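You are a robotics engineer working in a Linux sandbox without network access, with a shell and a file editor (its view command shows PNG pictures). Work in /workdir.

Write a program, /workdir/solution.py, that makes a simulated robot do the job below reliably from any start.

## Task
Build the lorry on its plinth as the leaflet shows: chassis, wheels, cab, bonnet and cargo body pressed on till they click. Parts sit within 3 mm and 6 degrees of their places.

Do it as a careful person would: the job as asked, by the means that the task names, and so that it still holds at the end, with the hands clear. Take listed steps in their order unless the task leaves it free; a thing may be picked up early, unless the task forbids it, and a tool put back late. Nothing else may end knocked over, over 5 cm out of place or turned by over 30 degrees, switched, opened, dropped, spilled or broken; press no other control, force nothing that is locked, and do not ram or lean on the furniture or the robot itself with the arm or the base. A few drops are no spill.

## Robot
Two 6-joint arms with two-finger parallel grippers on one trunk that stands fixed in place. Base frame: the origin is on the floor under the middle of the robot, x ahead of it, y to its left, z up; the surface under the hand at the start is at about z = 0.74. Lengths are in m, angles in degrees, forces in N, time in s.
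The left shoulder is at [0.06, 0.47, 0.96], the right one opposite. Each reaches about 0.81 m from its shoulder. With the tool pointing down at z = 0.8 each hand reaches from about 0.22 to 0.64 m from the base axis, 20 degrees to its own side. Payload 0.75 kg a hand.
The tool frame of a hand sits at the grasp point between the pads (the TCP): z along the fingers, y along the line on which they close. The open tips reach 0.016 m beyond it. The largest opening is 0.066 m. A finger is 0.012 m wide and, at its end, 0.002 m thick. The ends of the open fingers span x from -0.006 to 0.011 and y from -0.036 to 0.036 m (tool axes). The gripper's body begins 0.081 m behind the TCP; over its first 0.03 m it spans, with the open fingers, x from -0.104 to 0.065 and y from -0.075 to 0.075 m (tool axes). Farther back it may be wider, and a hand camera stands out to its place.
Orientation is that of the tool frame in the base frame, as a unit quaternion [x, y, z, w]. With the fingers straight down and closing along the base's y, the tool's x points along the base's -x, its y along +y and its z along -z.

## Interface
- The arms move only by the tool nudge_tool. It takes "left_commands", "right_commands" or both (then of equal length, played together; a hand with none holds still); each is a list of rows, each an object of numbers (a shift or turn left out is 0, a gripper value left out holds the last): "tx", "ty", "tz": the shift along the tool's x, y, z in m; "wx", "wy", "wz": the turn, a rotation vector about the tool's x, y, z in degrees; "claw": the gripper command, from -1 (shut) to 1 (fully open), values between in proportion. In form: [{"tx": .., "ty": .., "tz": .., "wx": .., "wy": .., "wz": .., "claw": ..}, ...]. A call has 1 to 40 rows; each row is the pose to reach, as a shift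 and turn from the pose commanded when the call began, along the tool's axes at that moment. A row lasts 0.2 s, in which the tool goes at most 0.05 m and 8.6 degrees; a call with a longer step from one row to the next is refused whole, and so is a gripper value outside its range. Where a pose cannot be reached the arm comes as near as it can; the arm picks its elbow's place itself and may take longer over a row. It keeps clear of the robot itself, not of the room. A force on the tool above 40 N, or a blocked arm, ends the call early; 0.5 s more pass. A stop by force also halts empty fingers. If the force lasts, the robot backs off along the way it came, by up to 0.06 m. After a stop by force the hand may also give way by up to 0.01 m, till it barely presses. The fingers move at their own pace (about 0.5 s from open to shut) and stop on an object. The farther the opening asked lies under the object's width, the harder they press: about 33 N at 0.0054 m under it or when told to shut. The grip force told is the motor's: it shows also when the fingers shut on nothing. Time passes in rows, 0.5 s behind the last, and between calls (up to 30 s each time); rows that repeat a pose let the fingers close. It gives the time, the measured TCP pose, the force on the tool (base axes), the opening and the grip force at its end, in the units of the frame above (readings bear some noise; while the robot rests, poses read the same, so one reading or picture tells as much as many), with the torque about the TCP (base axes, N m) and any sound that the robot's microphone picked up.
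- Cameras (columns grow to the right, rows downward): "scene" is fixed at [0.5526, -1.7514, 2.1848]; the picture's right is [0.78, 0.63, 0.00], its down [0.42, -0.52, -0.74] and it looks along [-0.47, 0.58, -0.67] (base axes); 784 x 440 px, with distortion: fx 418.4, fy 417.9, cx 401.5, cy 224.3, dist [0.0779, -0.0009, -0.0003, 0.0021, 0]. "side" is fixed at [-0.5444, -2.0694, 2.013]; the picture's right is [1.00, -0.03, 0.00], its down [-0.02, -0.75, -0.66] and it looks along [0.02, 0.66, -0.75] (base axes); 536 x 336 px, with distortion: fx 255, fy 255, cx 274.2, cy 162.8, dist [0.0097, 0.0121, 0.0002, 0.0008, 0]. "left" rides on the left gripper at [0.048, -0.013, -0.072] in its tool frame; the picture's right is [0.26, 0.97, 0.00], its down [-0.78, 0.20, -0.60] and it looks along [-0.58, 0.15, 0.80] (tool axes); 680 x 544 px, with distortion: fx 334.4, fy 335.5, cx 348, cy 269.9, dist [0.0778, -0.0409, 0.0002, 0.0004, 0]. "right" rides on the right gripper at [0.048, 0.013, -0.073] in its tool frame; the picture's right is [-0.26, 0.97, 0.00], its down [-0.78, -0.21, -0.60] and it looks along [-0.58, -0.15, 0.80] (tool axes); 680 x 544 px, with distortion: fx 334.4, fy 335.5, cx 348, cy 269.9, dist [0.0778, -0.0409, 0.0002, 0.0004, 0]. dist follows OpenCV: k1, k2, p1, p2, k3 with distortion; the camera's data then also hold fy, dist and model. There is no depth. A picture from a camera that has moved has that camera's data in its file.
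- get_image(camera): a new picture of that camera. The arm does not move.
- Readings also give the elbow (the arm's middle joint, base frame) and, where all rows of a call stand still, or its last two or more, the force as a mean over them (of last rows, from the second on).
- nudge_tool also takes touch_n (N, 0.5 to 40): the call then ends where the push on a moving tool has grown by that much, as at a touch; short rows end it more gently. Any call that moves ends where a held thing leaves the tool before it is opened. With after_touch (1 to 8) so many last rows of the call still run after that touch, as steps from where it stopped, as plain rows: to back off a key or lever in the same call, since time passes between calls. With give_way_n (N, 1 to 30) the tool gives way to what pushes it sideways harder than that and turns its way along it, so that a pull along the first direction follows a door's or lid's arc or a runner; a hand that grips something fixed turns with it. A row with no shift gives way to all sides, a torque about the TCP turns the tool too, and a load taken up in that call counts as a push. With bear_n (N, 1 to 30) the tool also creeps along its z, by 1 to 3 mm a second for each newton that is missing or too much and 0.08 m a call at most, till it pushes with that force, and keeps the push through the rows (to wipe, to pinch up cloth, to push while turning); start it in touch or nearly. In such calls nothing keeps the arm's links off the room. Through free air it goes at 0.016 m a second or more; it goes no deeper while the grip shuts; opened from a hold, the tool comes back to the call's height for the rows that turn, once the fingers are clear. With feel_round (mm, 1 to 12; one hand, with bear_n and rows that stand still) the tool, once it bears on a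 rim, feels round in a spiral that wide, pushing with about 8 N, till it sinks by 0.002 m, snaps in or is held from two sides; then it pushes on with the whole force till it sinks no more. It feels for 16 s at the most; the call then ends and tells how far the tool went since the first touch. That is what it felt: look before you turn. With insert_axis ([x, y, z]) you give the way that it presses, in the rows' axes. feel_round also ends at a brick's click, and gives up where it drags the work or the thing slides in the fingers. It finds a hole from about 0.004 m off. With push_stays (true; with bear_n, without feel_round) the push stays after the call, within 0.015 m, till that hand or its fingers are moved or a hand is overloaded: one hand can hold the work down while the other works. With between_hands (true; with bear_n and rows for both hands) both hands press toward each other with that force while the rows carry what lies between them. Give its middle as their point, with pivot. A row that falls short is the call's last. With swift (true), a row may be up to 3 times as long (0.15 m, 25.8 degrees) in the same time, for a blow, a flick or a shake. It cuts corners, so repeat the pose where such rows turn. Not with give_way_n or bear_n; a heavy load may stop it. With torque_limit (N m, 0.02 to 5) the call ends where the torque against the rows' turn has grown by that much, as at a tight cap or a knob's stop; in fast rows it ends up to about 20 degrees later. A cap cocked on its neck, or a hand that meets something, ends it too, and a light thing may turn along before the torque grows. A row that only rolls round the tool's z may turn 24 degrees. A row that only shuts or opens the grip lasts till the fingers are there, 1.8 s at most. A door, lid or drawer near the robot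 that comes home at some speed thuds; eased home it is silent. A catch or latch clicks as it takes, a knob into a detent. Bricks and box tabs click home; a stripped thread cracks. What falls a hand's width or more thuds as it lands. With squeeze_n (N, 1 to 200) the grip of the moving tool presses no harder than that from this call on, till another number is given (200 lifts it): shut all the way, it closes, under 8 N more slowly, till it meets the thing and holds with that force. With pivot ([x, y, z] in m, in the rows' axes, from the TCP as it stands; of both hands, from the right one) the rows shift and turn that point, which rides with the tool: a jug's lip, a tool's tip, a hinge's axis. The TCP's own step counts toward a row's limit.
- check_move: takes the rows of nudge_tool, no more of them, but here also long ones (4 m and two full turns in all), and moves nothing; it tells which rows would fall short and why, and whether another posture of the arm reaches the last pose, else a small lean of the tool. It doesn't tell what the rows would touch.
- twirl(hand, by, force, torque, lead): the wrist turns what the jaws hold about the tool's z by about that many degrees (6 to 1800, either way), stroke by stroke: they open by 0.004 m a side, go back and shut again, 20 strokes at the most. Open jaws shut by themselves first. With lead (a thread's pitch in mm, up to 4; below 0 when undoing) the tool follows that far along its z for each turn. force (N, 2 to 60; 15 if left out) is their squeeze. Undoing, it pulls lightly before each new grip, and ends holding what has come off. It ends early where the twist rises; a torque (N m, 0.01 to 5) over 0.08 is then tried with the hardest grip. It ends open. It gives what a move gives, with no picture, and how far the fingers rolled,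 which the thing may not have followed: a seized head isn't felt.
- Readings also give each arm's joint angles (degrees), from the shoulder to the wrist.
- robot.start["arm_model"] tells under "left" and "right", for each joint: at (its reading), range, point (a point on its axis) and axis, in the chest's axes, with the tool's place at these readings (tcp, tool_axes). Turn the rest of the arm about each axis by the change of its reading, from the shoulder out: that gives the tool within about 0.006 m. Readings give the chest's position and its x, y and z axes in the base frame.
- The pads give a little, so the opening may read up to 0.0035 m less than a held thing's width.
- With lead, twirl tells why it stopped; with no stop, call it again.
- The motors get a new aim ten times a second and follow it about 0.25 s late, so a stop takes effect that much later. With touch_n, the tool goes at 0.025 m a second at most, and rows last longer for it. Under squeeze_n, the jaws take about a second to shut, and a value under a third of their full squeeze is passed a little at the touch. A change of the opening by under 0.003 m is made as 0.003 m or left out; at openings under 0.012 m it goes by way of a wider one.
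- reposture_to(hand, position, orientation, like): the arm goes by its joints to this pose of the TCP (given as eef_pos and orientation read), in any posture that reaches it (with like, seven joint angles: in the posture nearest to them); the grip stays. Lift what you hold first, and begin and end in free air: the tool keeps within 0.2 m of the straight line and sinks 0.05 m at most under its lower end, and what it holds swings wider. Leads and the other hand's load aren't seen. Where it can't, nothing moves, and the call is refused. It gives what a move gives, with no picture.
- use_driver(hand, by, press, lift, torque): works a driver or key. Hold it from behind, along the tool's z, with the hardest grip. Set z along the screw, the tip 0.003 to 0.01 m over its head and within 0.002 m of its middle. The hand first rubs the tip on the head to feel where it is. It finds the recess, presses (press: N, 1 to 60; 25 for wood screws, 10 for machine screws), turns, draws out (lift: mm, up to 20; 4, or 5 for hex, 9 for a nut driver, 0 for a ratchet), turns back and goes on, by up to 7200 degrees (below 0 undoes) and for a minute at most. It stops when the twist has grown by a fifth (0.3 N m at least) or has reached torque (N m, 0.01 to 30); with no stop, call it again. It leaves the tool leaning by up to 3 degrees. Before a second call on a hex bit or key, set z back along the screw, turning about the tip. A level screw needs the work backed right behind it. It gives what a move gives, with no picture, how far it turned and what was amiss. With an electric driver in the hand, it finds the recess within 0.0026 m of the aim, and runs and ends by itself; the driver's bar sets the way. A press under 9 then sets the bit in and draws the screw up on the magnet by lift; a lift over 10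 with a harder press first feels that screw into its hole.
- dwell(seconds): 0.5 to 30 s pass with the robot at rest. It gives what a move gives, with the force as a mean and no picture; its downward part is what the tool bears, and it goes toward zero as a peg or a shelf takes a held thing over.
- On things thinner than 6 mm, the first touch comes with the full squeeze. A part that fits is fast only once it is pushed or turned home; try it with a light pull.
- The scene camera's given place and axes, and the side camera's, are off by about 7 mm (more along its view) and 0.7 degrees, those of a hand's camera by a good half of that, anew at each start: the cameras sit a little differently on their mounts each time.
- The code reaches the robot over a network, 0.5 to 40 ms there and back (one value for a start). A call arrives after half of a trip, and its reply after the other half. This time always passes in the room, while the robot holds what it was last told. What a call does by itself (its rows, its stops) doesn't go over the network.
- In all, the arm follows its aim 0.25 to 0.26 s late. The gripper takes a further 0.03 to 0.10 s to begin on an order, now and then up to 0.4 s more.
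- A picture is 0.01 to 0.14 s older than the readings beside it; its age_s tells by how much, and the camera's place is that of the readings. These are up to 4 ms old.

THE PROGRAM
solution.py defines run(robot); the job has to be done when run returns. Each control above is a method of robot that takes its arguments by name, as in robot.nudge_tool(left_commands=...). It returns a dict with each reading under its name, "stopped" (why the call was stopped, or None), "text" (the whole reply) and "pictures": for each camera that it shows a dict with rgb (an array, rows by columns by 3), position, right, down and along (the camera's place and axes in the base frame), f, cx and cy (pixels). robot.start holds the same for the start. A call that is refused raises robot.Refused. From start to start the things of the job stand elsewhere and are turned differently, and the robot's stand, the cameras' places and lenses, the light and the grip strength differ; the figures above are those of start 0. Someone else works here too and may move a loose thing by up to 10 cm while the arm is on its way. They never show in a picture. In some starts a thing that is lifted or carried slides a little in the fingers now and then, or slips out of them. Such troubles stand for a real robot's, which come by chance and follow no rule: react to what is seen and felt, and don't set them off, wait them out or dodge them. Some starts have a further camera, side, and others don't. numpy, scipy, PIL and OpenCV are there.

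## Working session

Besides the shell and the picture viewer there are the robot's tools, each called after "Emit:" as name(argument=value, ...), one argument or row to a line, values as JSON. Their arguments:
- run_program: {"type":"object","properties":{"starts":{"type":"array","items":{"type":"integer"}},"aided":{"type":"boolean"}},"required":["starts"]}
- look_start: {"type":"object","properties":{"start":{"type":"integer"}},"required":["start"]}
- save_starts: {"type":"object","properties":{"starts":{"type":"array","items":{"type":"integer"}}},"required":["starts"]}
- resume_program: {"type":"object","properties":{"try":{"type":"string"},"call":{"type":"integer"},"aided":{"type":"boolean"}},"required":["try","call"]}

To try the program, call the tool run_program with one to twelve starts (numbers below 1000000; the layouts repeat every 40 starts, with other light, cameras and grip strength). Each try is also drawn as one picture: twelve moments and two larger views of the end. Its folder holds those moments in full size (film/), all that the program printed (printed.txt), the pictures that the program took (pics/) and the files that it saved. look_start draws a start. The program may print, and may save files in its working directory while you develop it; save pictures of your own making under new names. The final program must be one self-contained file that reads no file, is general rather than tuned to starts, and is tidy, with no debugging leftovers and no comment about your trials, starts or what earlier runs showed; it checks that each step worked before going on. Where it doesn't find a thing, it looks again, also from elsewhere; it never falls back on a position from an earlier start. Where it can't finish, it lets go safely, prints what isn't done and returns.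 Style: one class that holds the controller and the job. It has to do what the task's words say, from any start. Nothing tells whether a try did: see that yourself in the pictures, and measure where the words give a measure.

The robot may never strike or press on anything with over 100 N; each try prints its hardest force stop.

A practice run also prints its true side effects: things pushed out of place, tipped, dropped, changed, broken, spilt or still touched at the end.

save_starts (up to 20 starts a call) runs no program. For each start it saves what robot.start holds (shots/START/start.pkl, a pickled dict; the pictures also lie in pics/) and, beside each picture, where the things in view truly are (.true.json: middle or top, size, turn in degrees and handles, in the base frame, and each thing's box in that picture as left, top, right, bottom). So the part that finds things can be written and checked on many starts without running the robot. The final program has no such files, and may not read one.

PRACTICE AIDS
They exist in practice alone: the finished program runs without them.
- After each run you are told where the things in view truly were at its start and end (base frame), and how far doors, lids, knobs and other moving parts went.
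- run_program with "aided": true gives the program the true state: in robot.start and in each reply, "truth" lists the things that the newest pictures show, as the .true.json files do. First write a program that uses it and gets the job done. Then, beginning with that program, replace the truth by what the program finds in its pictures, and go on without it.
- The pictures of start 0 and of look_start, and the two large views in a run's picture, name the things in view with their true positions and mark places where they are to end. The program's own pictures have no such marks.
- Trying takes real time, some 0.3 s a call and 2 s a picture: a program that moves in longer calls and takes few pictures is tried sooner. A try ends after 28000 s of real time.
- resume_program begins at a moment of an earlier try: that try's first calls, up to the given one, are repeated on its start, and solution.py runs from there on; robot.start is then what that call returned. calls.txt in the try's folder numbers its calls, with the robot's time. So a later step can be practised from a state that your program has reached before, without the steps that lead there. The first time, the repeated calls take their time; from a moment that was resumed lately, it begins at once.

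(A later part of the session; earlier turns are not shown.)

View /workdir/runs/025_start3/film.png

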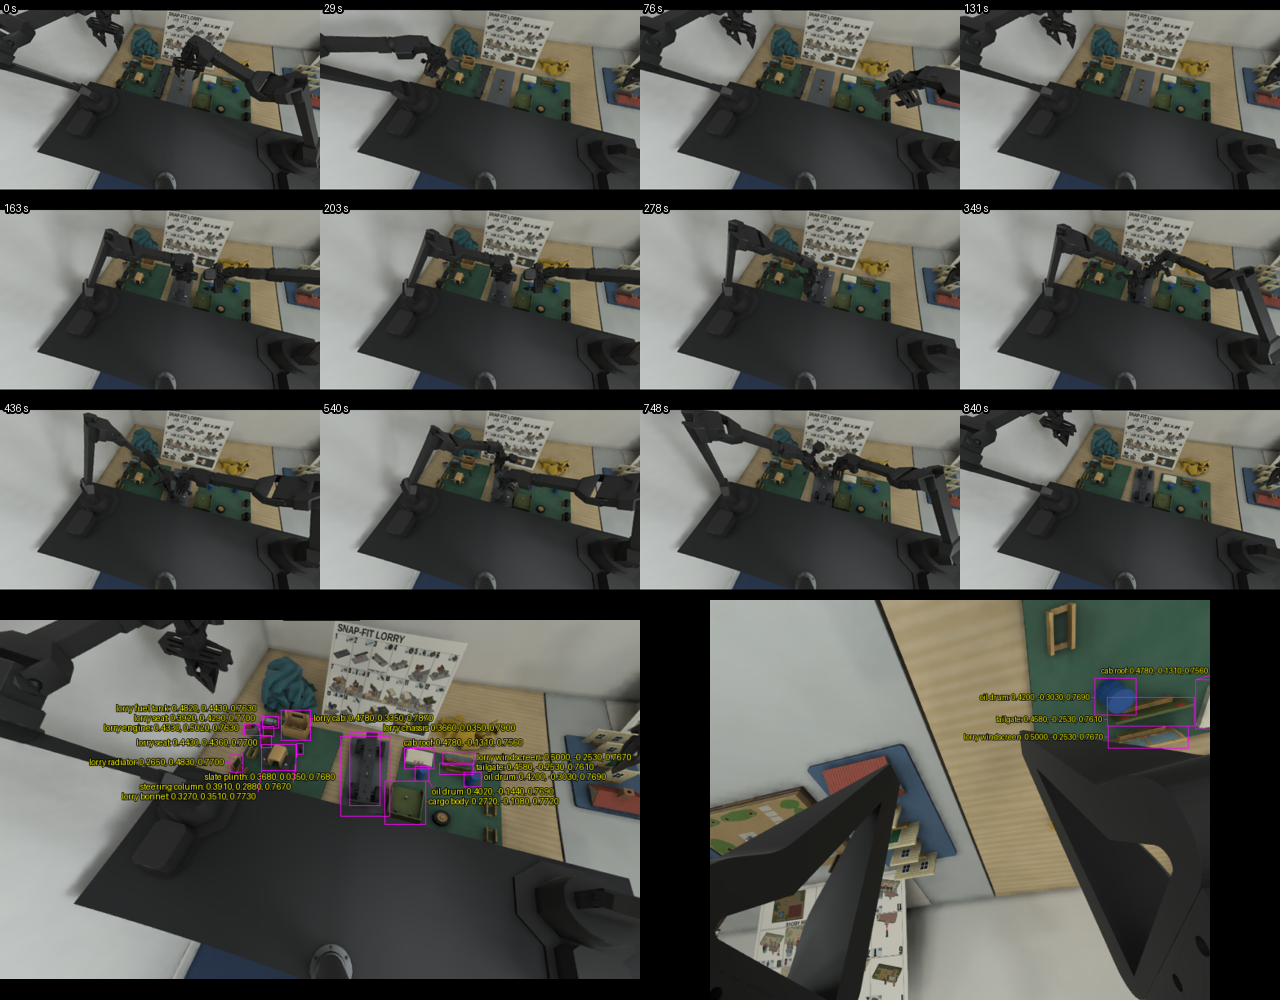

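```bash
sleep 60; cat /tmp/o1.txt; grep "^1[0149]" /tmp/o2.txt; ps aux --sort=-%cpu | head -5 | cut -c1-150
```

```text
1 wheel    0.03 0 	  0.2/ 1.7   0.2/ 1.7   0.2/ 1.8   0.2/ 2.0   0.2/ 2.3   0.2/ 2.7
1 wheel    0.055 0 	  0.2/ 2.0   0.2/ 2.2   0.2/ 2.5   0.2/ 3.1   0.2/ 3.6   0.2/ 4.0
1 wheel    0.055 8 	  0.2/ 1.8   0.2/ 1.9   0.2/ 2.0   0.2/ 2.3   0.2/ 2.7   0.2/ 3.5
1 wheel    0.08 0 	  0.2/ 3.3   0.2/ 3.5   0.2/ 3.8   0.2/ 4.4   0.2/ inf   0.2/ inf
1 wheel    0.12 0 	  0.3/ inf   0.2/ inf   0.2/ inf   0.2/ inf   0.2/ inf   0.2/ inf
2 wheel    0.03 0 	  0.2/ inf   0.3/ inf   0.3/ inf   0.4/ inf   0.4/ inf   0.5/ inf
2 wheel    0.055 0 	  0.2/ inf   0.2/ inf   0.3/ inf   0.3/ inf   0.3/ inf   0.4/ inf
2 wheel    0.055 8 	  0.1/ inf   0.2/ inf   0.2/ inf   0.3/ inf   0.3/ inf   0.4/ inf
2 wheel    0.08 0 	  0.1/ inf   0.2/ inf   0.2/ inf   0.3/ inf   0.3/ inf   0.3/ inf
2 wheel    0.12 0 	  0.1/ inf   0.1/ inf   0.2/ inf   0.2/ inf   0.3/ inf   0.3/ inf
3 wheel    0.03 0 	  0.7/ 0.2   0.8/ 0.2   1.2/ 0.3   1.3/ 0.3   1.5/ 0.3   1.6/ 0.4
3 wheel    0.055 0 	  0.4/ 0.3   0.5/ 0.3   0.6/ 0.3   0.8/ 0.4   1.1/ 0.4   1.3/ 0.4
3 wheel    0.055 8 	  0.5/ 0.3   0.6/ 0.3   0.8/ 0.3   1.1/ 0.4   1.3/ 0.4   1.5/ 0.5
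3 wheel    0.08 0 	  0.3/ 0.3   0.3/ 0.4   0.4/ 0.4   0.5/ 0.4   0.6/ 0.5   0.8/ 0.6
3 wheel    0.12 0 	  0.2/ 0.5   0.2/ 0.5   0.2/ 0.6   0.3/ 0.6   0.3/ 0.7   0.4/ 0.8
4 wheel    0.03 0 	  1.6/ 0.4   2.1/ 0.4   3.4/ 0.5   4.4/ 0.6   6.0/ 0.7   inf/ 0.9
4 wheel    0.055 0 	  1.0/ 0.5   1.3/ 0.6   1.7/ 0.6   2.5/ 0.7   4.0/ 0.9   5.3/ 1.1
4 wheel    0.055 8 	  0.8/ 0.5   1.1/ 0.6   1.6/ 0.7   2.4/ 0.9   3.7/ 1.1   4.9/ 1.2
4 wheel    0.08 0 	  0.6/ 0.6   0.8/ 0.7   1.1/ 0.8   1.5/ 0.9   2.0/ 1.1   3.1/ 1.4
4 wheel    0.12 0 	  0.3/ 0.9   0.4/ 1.0   0.5/ 1.2   0.6/ 1.5   1.0/ 1.8   1.3/ 2.1
10 seat     0.03 0 	  inf/ inf   3.8/ 3.8   3.8/ 3.9   3.8/ 3.9   3.9/ 3.9   3.9/ 3.9
USER       PID %CPU %MEM    VSZ   RSS TTY      STAT START   TIME COMMAND
root         1  0.4  0.3  67672 15016 ?        S<Ll Jan01   4:18 /process_api --firecracker-init --addr 0.0.0.0:2024 --max-ws-buffer-size 32768 --bloc
```

```bash
cat /tmp/bash_jobs.1000/56d76f924220/rc 2>/dev/null; ps aux | grep p5 | head; cat /tmp/o1.txt | head -80; wc -l /workdir/src/*.py
```

```text
agent    14377  0.0  0.1   5260  4156 ?        S    03:37   0:00 /bin/sh dev/py /tmp/p5.py 0.02
agent    14378  0.0  0.1   5260  4208 ?        S    03:37   0:00 /bin/sh dev/py /tmp/p5.py 0.045
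agent    14427  0.0  0.0   4320  2656 ?        S    03:48   0:00 grep p5
1 wheel    0.03 0 	  0.2/ 1.7   0.2/ 1.7   0.2/ 1.8   0.2/ 2.0   0.2/ 2.3   0.2/ 2.7
1 wheel    0.055 0 	  0.2/ 2.0   0.2/ 2.2   0.2/ 2.5   0.2/ 3.1   0.2/ 3.6   0.2/ 4.0
1 wheel    0.055 8 	  0.2/ 1.8   0.2/ 1.9   0.2/ 2.0   0.2/ 2.3   0.2/ 2.7   0.2/ 3.5
1 wheel    0.08 0 	  0.2/ 3.3   0.2/ 3.5   0.2/ 3.8   0.2/ 4.4   0.2/ inf   0.2/ inf
1 wheel    0.12 0 	  0.3/ inf   0.2/ inf   0.2/ inf   0.2/ inf   0.2/ inf   0.2/ inf
2 wheel    0.03 0 	  0.2/ inf   0.3/ inf   0.3/ inf   0.4/ inf   0.4/ inf   0.5/ inf
2 wheel    0.055 0 	  0.2/ inf   0.2/ inf   0.3/ inf   0.3/ inf   0.3/ inf   0.4/ inf
2 wheel    0.055 8 	  0.1/ inf   0.2/ inf   0.2/ inf   0.3/ inf   0.3/ inf   0.4/ inf
2 wheel    0.08 0 	  0.1/ inf   0.2/ inf   0.2/ inf   0.3/ inf   0.3/ inf   0.3/ inf
2 wheel    0.12 0 	  0.1/ inf   0.1/ inf   0.2/ inf   0.2/ inf   0.3/ inf   0.3/ inf
3 wheel    0.03 0 	  0.7/ 0.2   0.8/ 0.2   1.2/ 0.3   1.3/ 0.3   1.5/ 0.3   1.6/ 0.4
3 wheel    0.055 0 	  0.4/ 0.3   0.5/ 0.3   0.6/ 0.3   0.8/ 0.4   1.1/ 0.4   1.3/ 0.4
3 wheel    0.055 8 	  0.5/ 0.3   0.6/ 0.3   0.8/ 0.3   1.1/ 0.4   1.3/ 0.4   1.5/ 0.5
3 wheel    0.08 0 	  0.3/ 0.3   0.3/ 0.4   0.4/ 0.4   0.5/ 0.4   0.6/ 0.5   0.8/ 0.6
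3 wheel    0.12 0 	  0.2/ 0.5   0.2/ 0.5   0.2/ 0.6   0.3/ 0.6   0.3/ 0.7   0.4/ 0.8
4 wheel    0.03 0 	  1.6/ 0.4   2.1/ 0.4   3.4/ 0.5   4.4/ 0.6   6.0/ 0.7   inf/ 0.9
4 wheel    0.055 0 	  1.0/ 0.5   1.3/ 0.6   1.7/ 0.6   2.5/ 0.7   4.0/ 0.9   5.3/ 1.1
4 wheel    0.055 8 	  0.8/ 0.5   1.1/ 0.6   1.6/ 0.7   2.4/ 0.9   3.7/ 1.1   4.9/ 1.2
4 wheel    0.08 0 	  0.6/ 0.6   0.8/ 0.7   1.1/ 0.8   1.5/ 0.9   2.0/ 1.1   3.1/ 1.4
4 wheel    0.12 0 	  0.3/ 0.9   0.4/ 1.0   0.5/ 1.2   0.6/ 1.5   1.0/ 1.8   1.3/ 2.1
10 seat     0.03 0 	  inf/ inf   3.8/ 3.8   3.8/ 3.9   3.8/ 3.9   3.9/ 3.9   3.9/ 3.9
10 seat     0.055 0 	  inf/ inf   3.8/ 3.9   3.8/ 3.9   3.8/ 4.0   3.8/ 4.0   3.8/ 4.1
10 seat     0.055 8 	  inf/ inf   3.8/ 3.9   3.8/ 3.9   3.8/ 3.9   3.9/ 3.9   3.9/ 4.0
   175 /workdir/src/a_geo.py
   152 /workdir/src/b_parts.py
   156 /workdir/src/c_see.py
   175 /workdir/src/d_arm.py
   295 /workdir/src/e_state.py
   243 /workdir/src/f_find.py
   281 /workdir/src/g_move.py
   198 /workdir/src/h_plan.py
   497 /workdir/src/i_job.py
  2172 total
```

```bash
cd /workdir; cat src/i_job.py
```

```text
    # ------------------------------------------------------------ pressing and sliding

    def touch(self, arm, T, normal):
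        """Brings the shut fingertips to just before a surface, where T would touch it."""
        self.open_to(arm, 0)
        self.travel(arm, self.joints(arm, pose(normal * 0.006 + Z * LIFT) @ T))
        before = self.where(self.plinth)
        self.observe([arm], WIDE_FIT)
        T = self.where(self.plinth) @ inverse(before) @ T
        self.settle(arm, pose(normal * 0.005) @ T, 0.001)
        self.observe([arm])
        self.settle(arm, pose(normal * 0.001) @ T, 0.001)

    def withdraw(self, arm, normal):
        self.relax(arm)
        self.follow(arm, self.line(arm, pose(normal * 0.005) @ self.tool(arm)), 0.3, learn=False)
        self.follow(arm, self.line(arm, pose(Z * LIFT) @ self.tool(arm)), 0.4)

    def best_poke(self, arms, points, normal):
        """The handiest arm and pose to press on one of some (point, cost) pairs; None if there is none."""
        options = [(cost + extra, arm, T) for arm in arms for point, extra in points
                   for cost, T in [self.fingertip_pose(arm, point, normal)] if np.isfinite(cost)]
        return min(options, key=lambda option: option[0])[1:] if options else None

    def poke(self, arms, points, normal, forces):
        """Presses with the fingertips on one of some (point, cost) pairs; returns the arm, still pressing."""
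        for arm in arms:
            if len(arms) > 1 or arm.adrift:
                self.park(arm)
        arm, T = self.best_poke(arms, points, normal) or self.fail('no way to press')
        self.touch(arm, T, normal)
        self.push(arm, -normal, TIP_CORNERS.mean(0), forces)
        return arm

    def bracing(self, index):
        """Where the chassis, or else the plinth, can be held down so that a wheel's push shifts neither."""
        wheel = np.array(STEPS[index][1]) / 1000
        spots = [(apply(self.where(self.parts[0]), (x, 0, 0.024)), x, 0) for x in (-0.118, -0.065, 0.028, 0.08, 0.104)]
        spots += [(apply(self.plinth.T, (x, -0.058 * np.sign(wheel[1]), 0.0117)), x, 2.5)
                  for x in (-0.14, -0.055, -0.025, 0.005, 0.04, 0.135)]
        return [(point, cost + 12 * abs(x - wheel[0])) for point, x, cost in spots]

    def riders(self, slab):
        """A slab with all that stands on it."""
        loose = [part for part in self.parts if part.found and part.parent is None]
        return [slab] + [part for part in self.parts if self.rides(part, slab)] + [
            part for part in loose if (np.abs(apply(inverse(slab.T), self.middle(part))[:2]) < slab.form.high[:2]).all()]

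    def slides_freely(self, slab, goal):
        rim = slab.form.points[(slab.form.solid == 0) & (slab.form.points[:, 2] < 0.001) & (slab.form.lottery < 0.2)]
        way = np.array([slab.T @ step(gap(slab.T, goal) * share) for share in np.linspace(0, 1, 6)])
        gaps = clearance([self.platform] + self.items(self.riders(slab)), way, rim + Z * 0.005, 0.0, 0.008)
        return gaps.min() > gaps[0] - 0.003

    def holds(self, slab, goal):
        """Tool poses, in a slab's axes, that hold it by its edges on its way to a pose; None if there are none."""
        for arm in self.arms:
            self.park(arm)
        riders, half, best = self.riders(slab), slab.form.highs[0], (np.inf, None)
        for x in (0, 0.03, -0.03, -0.06, 0.06, -0.1, -0.14):
            if x * x / half[1] < best[0] - 2.5:
                costs, tools = zip(*[self.fingertip_pose(
                    arm, apply(slab.T, (x, half[1] * arm.side, half[2] * 0.58)), slab.T[:3, 1] * arm.side, riders,
                    goal @ inverse(slab.T)) for arm in self.arms])
                best = min(best, (sum(costs) + x * x / half[1], tools), key=lambda option: option[0])
        return best[1] and [inverse(slab.T) @ T for T in best[1]]

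    def shove(self, slab, goal):
        """Slides the plinth or a mat to a pose, held by its edges between the fingertips of both hands."""
        holds = self.holds(slab, goal) or self.fail('no way to take hold of the ' + slab.kind)
        riders, half, normals = self.riders(slab), slab.form.highs[0], [slab.T[:3, 1] * arm.side for arm in self.arms]
        for arm, hold, normal in zip(self.arms, holds, normals):
            self.touch(arm, slab.T @ hold, normal)
        start, motion = slab.T, gap(slab.T, goal)
        drag = unit(goal[:3, 3] - start[:3, 3]) * half[2] * 450
        way = start @ np.array([step(motion * share) for share in np.linspace(0, 1, int(np.linalg.norm(motion[:3]) / 0.005) + 4)])
        for poses, squeeze, pull in ((way[:1], 0.4, 0), (way[:1], 1, 0), (way[1:], 1, 1), (way[-1:], 0, 0)):
            self.drive([(arm, self.track(arm, self.joints(arm, poses @ hold), 9, drag * pull - normal * SQUEEZE * squeeze)[0])
                        for arm, hold, normal in zip(self.arms, holds, normals)])
        for body in riders:
            if body.parent is None:
                body.T = goal @ inverse(start) @ body.T
                self.doubt(body, (8, 8, 0.1 if body is slab else 1), (0.02, 0.02, 3))
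        for arm, normal in zip(self.arms, normals):
            self.withdraw(arm, normal)
        for arm in self.arms:
            self.park(arm)
        self.find_slab(slab, riders)

    def find_slab(self, slab, riders=()):
        """Finds the plinth or a mat again after it has moved, and takes the loose things on it along."""
        arm, start, loose = self.free_arm(slab.T[:3, 3]), slab.T, [body for body in riders[1:] if body.parent is None]
        for body in loose:
            body.hidden = True
        slab.sure = False
        for along, turned in SPOT_VIEWS:
            if not self.face(arm, slab.T[:3, 3], sights_along(np.array(along) * [1, arm.side, 1], 0.36), turned):
                continue
            if slab.sure:
                self.observe([arm], WIDE_FIT)
                break
            self.doubt(slab, (15, 15, 0.1), (0.02, 0.02, 5))
            views = self.observe([arm], WIDEST_FIT)
            if slab.score < GOOD_FIT:
                slab.T = self.match_slab(views[0], slab, PAINTS[slab.form.paints[0]], start[:3, 3], 0.12)
                self.doubt(slab, (15, 15, 0.1), (0.02, 0.02, 5))
                self.observe([arm], WIDEST_FIT, [slab])
            slab.sure = slab.score > GOOD_FIT - 0.05
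        for body in loose:
            body.T, body.hidden = slab.T @ inverse(start) @ body.T, False
            self.doubt(body, (2, 2, 1), (1, 1, 3))
        self.park(arm)

    # ------------------------------------------------------------ handling parts

    def carrier(self, index):
        return self.parts[CARRIERS[index]] if index else self.plinth

    def place(self, index):
        """Where a part belongs, reckoned from the body that carries it."""
        nominal = [pose(np.array(place) / 1000, turn(X, angle)) for _, place, angle, _ in STEPS] + [np.eye(4)]
        return self.where(self.carrier(index)) @ inverse(nominal[CARRIERS[index]]) @ nominal[index]

    def misfit(self, index):
        """How far a part is from its place: sideways, in height and in degrees."""
        body = self.parts[index]
        place, middle = self.place(index), pose(centre(body.form))
        errors = np.array([gap(place @ twin @ middle, self.where(body) @ middle) for twin in body.form.grasps.twins])
        errors[:, 5] *= body.kind not in ROUND
        error = errors[np.linalg.norm(errors[:, 3:], axis=1).argmin()]
        return np.linalg.norm(error[:2]), error[2], np.degrees(np.linalg.norm(error[3:]))

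    def widest(self, arm, body, T, width, play):
        """The widest opening, up to some play, with which the fingers clear all but a part on their way to T."""
        q, others = self.joints(arm, T @ pose(np.outer([0, 0.012, 0.025, HOVER], -Z))), self.limbs(self.other(arm))
        for share in (1, 0.7, 0.5, 0.35, 0.2):
            opening = opening_for(width, play * share)
            if self.room(arm, q, opening, self.obstacles([body] * (share < 0.6)) + others).min() > 0.002 * share:
                break
        return opening

    def seize(self, body, grasp):
        """Closes a hand on a part that lies somewhere or that the other hand holds out."""
        arm, body.T, giver = grasp.arm, body.T @ grasp.start, self.other(grasp.arm)
        sink = Z * 0.001 * (np.ptp(np.vstack(body.form.corners) @ body.T[2, :3]) < 0.008 and not giver.held)

        def target(back):
            return pose(-sink) @ self.where(body) @ grasp.tool @ pose(-Z * back)

        self.open_to(arm, self.widest(arm, body, pose(sink) @ target(0), grasp.width, 0.012))
        self.travel(arm, self.joints(arm, target(HOVER)))
        if giver.held:
            self.fade(arm, 60)
            self.observe([giver, arm], WIDEST_FIT)
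        else:
            self.doubt(body, (3, 3, 1), (2, 2, 4))
        for back, schedule in ((0.02, WIDE_FIT), (0, FINE_FIT), (0, FINE_FIT)):
            expected, body.score = self.middle(body), 0.35
            self.observe([arm] + [giver] * bool(giver.held), schedule)
            if body.score < 0.27 or np.linalg.norm(self.middle(body) - expected) > 0.012:
                body.found = body.sure = bool(giver.held)
                self.fail('the ' + body.kind + ' is not where it was')
            self.settle(arm, target(back), 0.0015)
        self.open_to(arm, 0)
        if abs(arm.width - grasp.width + 0.0012) > min(0.004, 0.55 * grasp.width):
            body.sure = False
            self.open_to(arm, opening_for(grasp.width, 0.004))
            self.fail('the fingers missed the ' + body.kind)
        self.attach(body, arm)
        arm.grip = grasp.width
        body.T = inverse(grasp.tool @ inverse(step(gap(inverse(body.T), grasp.tool) * [1, 0, 1, 0, 1, 0])))

    def release(self, arm, body):
        self.open_to(arm, self.widest(arm, body, self.tool(arm), arm.grip, 0.006))
        self.follow(arm, self.line(arm, self.tool(arm) @ pose(-Z * HOVER)), 0.4)

    def hand_over(self, body, grasp):
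        """Passes a part to the other hand, which takes it by the given grasp."""
        giver = self.other(grasp.arm)
        cost, T = self.meeting(body, giver, inverse(body.T), grasp.start @ grasp.tool)
        self.travel(giver, self.joints(giver, T) if np.isfinite(cost) else self.fail('the hands cannot meet'))
        self.inspect([giver])
        second = (grasp.start @ grasp.tool)[None]
        if np.isinf(self.crowding(inverse(body.T), giver.grip - 0.002, second, np.array([grasp.width - 0.002]))):
            self.fail('the ' + body.kind + ' sits badly in the fingers')
        self.seize(body, grasp)
        self.doubt(body, 1, 2)
        self.release(giver, body)
        self.inspect([grasp.arm, giver])
        self.park(giver)

    def holding(self, arm):
        return arm.width > max(arm.grip - 0.006, 0.3 * arm.grip)

    def inspect(self, eyes, share=1.0):
        """Looks how the part sits in the first of some hands after it may have slipped, and where the plinth is."""
        arm, body = eyes[0], eyes[0].held
        if not self.holding(arm):
            raise RuntimeError('the ' + body.kind + ' has slipped out')
        self.shake(body, *SLIP * share / 4)
        self.shake(self.plinth, *SLIDE * share / 10)
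        self.fade(arm, 10 * share)
        self.observe(eyes, WIDE_FIT, [body, self.plinth])

    def check_grip(self, arm, poses):
        """Makes sure that the hand can take these poses."""
        q = self.joints(arm, np.array(poses))
        if joint_room(q).min() < -3 or self.room(arm, q, arm.width, self.obstacles([arm.held])).min() < -0.0025:
            raise RuntimeError('the ' + arm.held.kind + ' sits badly in the fingers')

    def let_go(self, eyes, parent):
        body = eyes[0].held
        self.attach(body, parent)
        self.release(eyes[0], body)
        self.doubt(body, 1.5, 2)
        self.observe(eyes, FINE_FIT, [body])

    def set_down(self, arm, stop):
        body = arm.held

        def target(level):
            return pose(Z * level) @ stop @ inverse(body.T)

        self.travel(arm, self.joints(arm, target(0.015)))
        self.inspect([arm])
        self.check_grip(arm, [target(0)])
        self.settle(arm, target(0.004), 0.0015)
        self.creep(arm, target(0), apply(body.T, centre(body.form)), -Z, 0)
        self.let_go([arm], None)
        body.sure = body.score > 0.4

    def set_aside(self, arm):
        """Puts the held part on the table, as nearly on one of its sides as the present grasp allows."""
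        body, form = arm.held, arm.held.form
        turns = self.pokes @ body.T[:3, :3]
        ups = np.array([R[2] @ twin[:3, :3] for R, _ in form.rests for twin in form.grasps.twins])
        heights = -(turns[:, 2] @ (np.vstack(form.corners) - centre(form)).T).min(1)
        stops = np.array([pose(spot + np.outer(heights, Z), turns) @ pose(-centre(form)) for spot in self.free_spots(body)])
        costs = self.awkwardness(arm, stops @ inverse(body.T), Z * LIFT) - 60 * (turns[:, 2] @ ups.T).max(1) - turns[:, 2, 2]
        stops = stops.reshape(-1, 4, 4)[np.argsort(costs.ravel())[:min(np.isfinite(costs).sum(), 400)]]
        gaps = [self.room(arm, self.joints(arm, stops @ inverse(body.T) @ pose(-Z * back)), opening_for(arm.grip, 0.002),
                          self.obstacles([body])) for back in (0, 0.02, HOVER)]
        clear = np.flatnonzero(np.min(gaps, 0) > 0.001)
        if not len(clear):
            raise RuntimeError('no place to put the ' + body.kind)
        self.set_down(arm, stops[clear[0]])

    # ------------------------------------------------------------ the job

    def lower(self, index, arm, twin):
        """Takes the held part down onto its pegs or into its slot; returns the arms that watch it."""
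        body, depth = arm.held, STEPS[index][3] / 1000
        slack = 0.002 * (index in CLICKS)

        def target(level):
            return self.place(index) @ pose(Z * level) @ twin @ inverse(body.T)

        def height():
            return apply(inverse(self.place(index)), self.where(body)[:3, 3])[2]

        hovers = self.joints(arm, pose(np.outer([0, 0.01, 0.025, 0.045, 0.06], Z)) @ target(depth + 0.015))
        gaps = self.room(arm, hovers, arm.width, self.obstacles([body]), 0.006, body)
        self.travel(arm, hovers[np.argmax(gaps - (joint_room(hovers) < -2))])
        self.inspect([arm])
        eyes = self.watch(arm, self.carrier(index), target(0))
        self.inspect(eyes, 0.5)
        if self.plinth.score < 0.35:
            self.plinth.sure = False
            raise RuntimeError('the plinth is not where it was')
        for enough in (slack + 0.0025, slack + 0.0035, depth - 0.003):
            self.check_grip(arm, [target(level) for level in (0, depth / 2, depth)])
            self.settle(arm, target(depth + 0.004), 0.001)
            self.observe(eyes)
            self.note('before', gap(self.place(index) @ twin, self.where(body)))
            self.settle(arm, target(depth + 0.004), 0.0015)
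            for level, entry in ((0.01, depth), (slack, 0.006)) if depth > 0.03 else ((slack, depth),):
                self.creep(arm, target(level), body.T[:3, 3], -self.place(index)[:3, 2], entry - level)
                self.inspect(eyes, 0.5)
                self.note('crept', gap(self.place(index) @ twin, self.where(body)))
                if height() > level + 0.006:
                    break
            if height() < enough:
                return eyes
            way = self.place(index)[:3, 2] * (depth + 0.007 - height())
            self.follow(arm, self.line(arm, pose(way) @ self.tool(arm)), 0.2, learn=False)
            self.inspect(eyes)
        raise RuntimeError('the ' + body.kind + ' does not go down')

    def press_home(self, index, eyes=()):
        """Presses a part on till it clicks: in the grip of the first of some hands, or else with a fingertip."""
        body, up = self.parts[index], self.place(index)[:3, 2]
        arms, helper = self.arms, None
        if body.kind == 'wheel':
            arms = eyes[:1] or [self.left if up[1] > 0 else self.right]
            eyes, helper = eyes[:1], self.other(arms[0])
            if not eyes:
                self.park(arms[0])
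            self.poke([helper], self.bracing(index), Z, BRACE_FORCES)
        snaps = self.snaps
        if eyes:
            self.push(eyes[0], -up, body.T[:3, 3], CLICK_FORCES[:-2])
            self.relax(eyes[0], -up * 4)
            self.inspect(eyes)
            self.let_go(eyes, self.carrier(index))
        else:
            point = apply(self.where(body), np.array(CLICKS[index]) / 1000)
            arm = self.poke(arms, [(point, 0)], up, CLICK_FORCES)
            self.withdraw(arm, up)
            self.shake(body, 1, 1)
            self.shake(self.plinth, *SLIDE / 5)
            self.observe([arm], WIDE_FIT, [self.plinth])
        body.clicked |= self.snaps > snaps
        if helper:
            self.withdraw(helper, Z)
            self.park(helper)

    def press_again(self):
        """Presses clicked parts on again, the chassis and the newest first, while one is known to have sprung off."""
        clicked = [index for index in sorted(CLICKS) if self.parts[index].clicked]
        for index in clicked[:1] + clicked[:0:-1]:
            if self.snaps - self.pops < len(clicked):
                self.note(f'again {index}')
                self.persist(lambda: self.press_home(index), lambda: self.snaps - self.pops >= len(clicked), 1)
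        self.pops = self.snaps - len(clicked)

    def insert(self, index, grasp):
        arm, body = grasp.arm, self.parts[index]
        eyes = self.lower(index, arm, grasp.end)
        central = index in CLICKS and np.linalg.norm(apply(inverse(body.T), PINCH_POINT)[:2]) < 0.012
        if central and (body.kind != 'wheel' or self.best_poke([self.other(arm)], self.bracing(index), Z)):
            self.press_home(index, eyes)
        else:
            self.let_go(eyes, self.carrier(index))

    def seated(self, index, slack=0.0):
        aside, height, angle = self.misfit(index)
        return self.parts[index].score > 0.25 and aside < 0.0022 and abs(height) < 0.002 + slack and angle < 4.5

    def confirm(self, index):
        """Checks a part that was let go at its place, from more sides if it looks wrong, and gets its click."""
        body, slack = self.parts[index], 0.004 * (index in CLICKS)
        for attempt in range(3):
            self.press_again()
            if not body.clicked and not self.seated(index, slack):
                if self.plinth.score < GOOD_FIT:
                    self.find_slab(self.plinth)
                self.doubt(body, 3, 5)
                self.look_round(self.middle(body), 0.2)
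            if attempt == 2 or not slack or body.clicked or not self.seated(index, slack):
                break
            self.press_home(index)
        self.note(f'result {np.round(np.array(self.misfit(index)) * [1e3, 1e3, 1], 1)} score {body.score:.2f} click {body.clicked}')
        if not body.clicked and not self.seated(index, -slack / 4):
            body.found = body.sure = body.score > 0.35
            self.fail('the ' + body.kind + ' is not seated')
        body.T, body.fitted = inverse(self.where(body.parent)) @ self.place(index), True
        self.doubt(body, 0.4, (0.6, 0.6, 1))

    def end_ratings(self, index):
        goal = self.place(index)
        return self.both_ratings(self.parts[index], goal, goal[:3, 2] * (STEPS[index][3] / 1000 + 0.015), DROP_PLAY)

    def better_station(self, index, starts, ends):
        """Where to slide the plinth if a part's place is awkward to reach; None if it had best stay."""
        body, here = self.parts[index], self.plinth.T

        def cost(ratings):
            alone = min((rating.costs + body.form.grasps.costs).min() for rating in ratings)
            return alone if alone < AWKWARD else min(self.best_grasp(body, starts, ratings).cost - 2, alone + 2)

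        def cost_at(station):
            self.plinth.T = station
            ratings, self.plinth.T = self.end_ratings(index), here
            return cost(ratings)

        present = cost(ends)
        nearest = max(self.table[1][0, 3] - (0.14 if self.parts[8].fitted else 0.08), 0.35)
        between = (self.mats[0].T[1, 3] + self.mats[1].T[1, 3]) / 2
        for x in np.arange(nearest, here[0, 3] + 0.05, 0.03) if present > AWKWARD else ():
            options = [(cost_at(station) + 20 * abs(aside) + 0.04 * abs(yaw), station)
                       for aside in (0, -0.02, 0.02) for yaw in (0, -8, 8)
                       for station in [pose((x, between + aside, TABLE), turn(Z, yaw))]
                       if self.slides_freely(self.plinth, station)]
            for worth, station in sorted(options, key=lambda option: option[0]):
                if worth < present - 1 and self.holds(self.plinth, station):
                    return station
        return None

    def draw_mat(self, parts):
        """Draws the right mat nearer if one of these parts lies on it out of reach."""
        mat = self.mats[1]

        def reach(body, shift):
            grasps = body.form.grasps
            tools = pose(shift) @ body.T @ grasps.twins @ grasps.tools[:, None]
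            return min((self.awkwardness(arm, tools, Z * LIFT).min(1) + grasps.costs).min() for arm in self.arms)

        parts = [body for body in self.riders(mat)[1:] if any(body is part for part in parts)]
        for shift in np.outer([0, 0.04, 0.06, 0.08], -X):
            parts = [body for body in parts if reach(body, shift) > AWKWARD - 1]
            if not parts:
                break
        goal = pose(shift) @ mat.T
        if shift.any() and goal[0, 3] > mat.home[0, 3] - 0.1 and self.slides_freely(mat, goal):
            self.shove(mat, goal)

    def fit(self, index):
        """One go at a step: it ends with the part fitted, or lying better for the next go."""
        body = self.parts[index]
        if not self.plinth.sure:
            self.find_slab(self.plinth)
        if not body.sure:
            self.locate(body)
        lift = Z * LIFT
        if self.misfit(index)[0] < 0.008:
            lift = self.place(index)[:3, 2] * (STEPS[index][3] / 1000 + 0.015)
        starts, ends = self.both_ratings(body, self.where(body), lift, PICK_PLAY), self.end_ratings(index)
        station = self.better_station(index, starts, ends)
        if station is not None:
            self.note('station', gap(self.plinth.T, station))
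            return self.shove(self.plinth, station)
        grasp = self.plan(body, starts, ends)
        self.note(f'plan {grasp.arm.name} {grasp.cost:.1f} regrasp {grasp.stop is not None} hands {bool(grasp.onward) + bool(grasp.onward and grasp.onward.onward)}', gap(np.eye(4), grasp.tool))
        if not np.isfinite(grasp.cost):
            body.sure = False
            self.draw_mat([body])
            raise RuntimeError('no way to grasp the ' + body.kind)
        for arm in self.arms:
            if arm is not grasp.arm or arm.adrift:
                self.park(arm)
        alike = np.linalg.norm(body.form.grasps.tools - grasp.tool, axis=(1, 2)) < 0.45
        body.shunned, body.clicked = body.shunned + 0.7 * alike, False
        self.seize(body, grasp)
        self.follow(grasp.arm, self.line(grasp.arm, pose(lift) @ self.tool(grasp.arm)), 0.4)
        while grasp.onward:
            grasp = grasp.onward
            self.hand_over(body, grasp)
        if grasp.stop is not None:
            return self.set_down(grasp.arm, grasp.stop @ grasp.end)
        self.insert(index, grasp)
        self.confirm(index)

    def recover(self):
        """After a setback: frees the hands, puts down what they hold and takes them out of the way."""
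        for arm in self.arms:
            if arm.held and not self.holding(arm):
                arm.held.found = arm.held.sure = False
                self.attach(arm.held, None)
            if np.abs(arm.q - PARK).max() > 4:
                with suppress(RuntimeError):
                    self.relax(arm)
                    self.back_off(arm)
        for arm in sorted(self.arms, key=lambda arm: bool(arm.held)):
            self.park(arm)
            if arm.held:
                self.set_aside(arm)
                self.park(arm)

    def attempt(self, action):
        """Tells whether an action went without a setback."""
        try:
            action()
        except (RuntimeError, ValueError, self.robot.Refused) as setback:
            self.setback(setback)
            return False
        return True

    def persist(self, action, done, goes):
        """Repeats an action, recovering from its setbacks, until it is done or the goes are used up."""
        for _ in range(goes):
            if done() or not (self.attempt(action) or any(self.attempt(self.recover) for _ in range(3))):
                break
        return done()

    def at_home(self, slab):
        error = gap(slab.home, slab.T)
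        return np.linalg.norm(error[:3]) < 0.025 and abs(error[5]) < np.radians(12)

    def build(self):
        self.find_parts(self.survey())
        slabs = [self.plinth, self.mats[1]]
        for slab in slabs:
            slab.home = slab.T
        self.draw_mat(self.parts)
        for index, body in enumerate(self.parts):
            if self.skips(index):
                continue
            self.tag = f'{index} {body.kind}'
            if not self.persist(lambda: self.fit(index), lambda: body.fitted, 6):
                print('Not done: step', index, body.kind)
                break
        self.tag = 'end'
        for slab in slabs:
            self.persist(lambda: self.shove(slab, slab.home), lambda: self.at_home(slab), 3)
        for arm in self.arms:
            self.park(arm)
```

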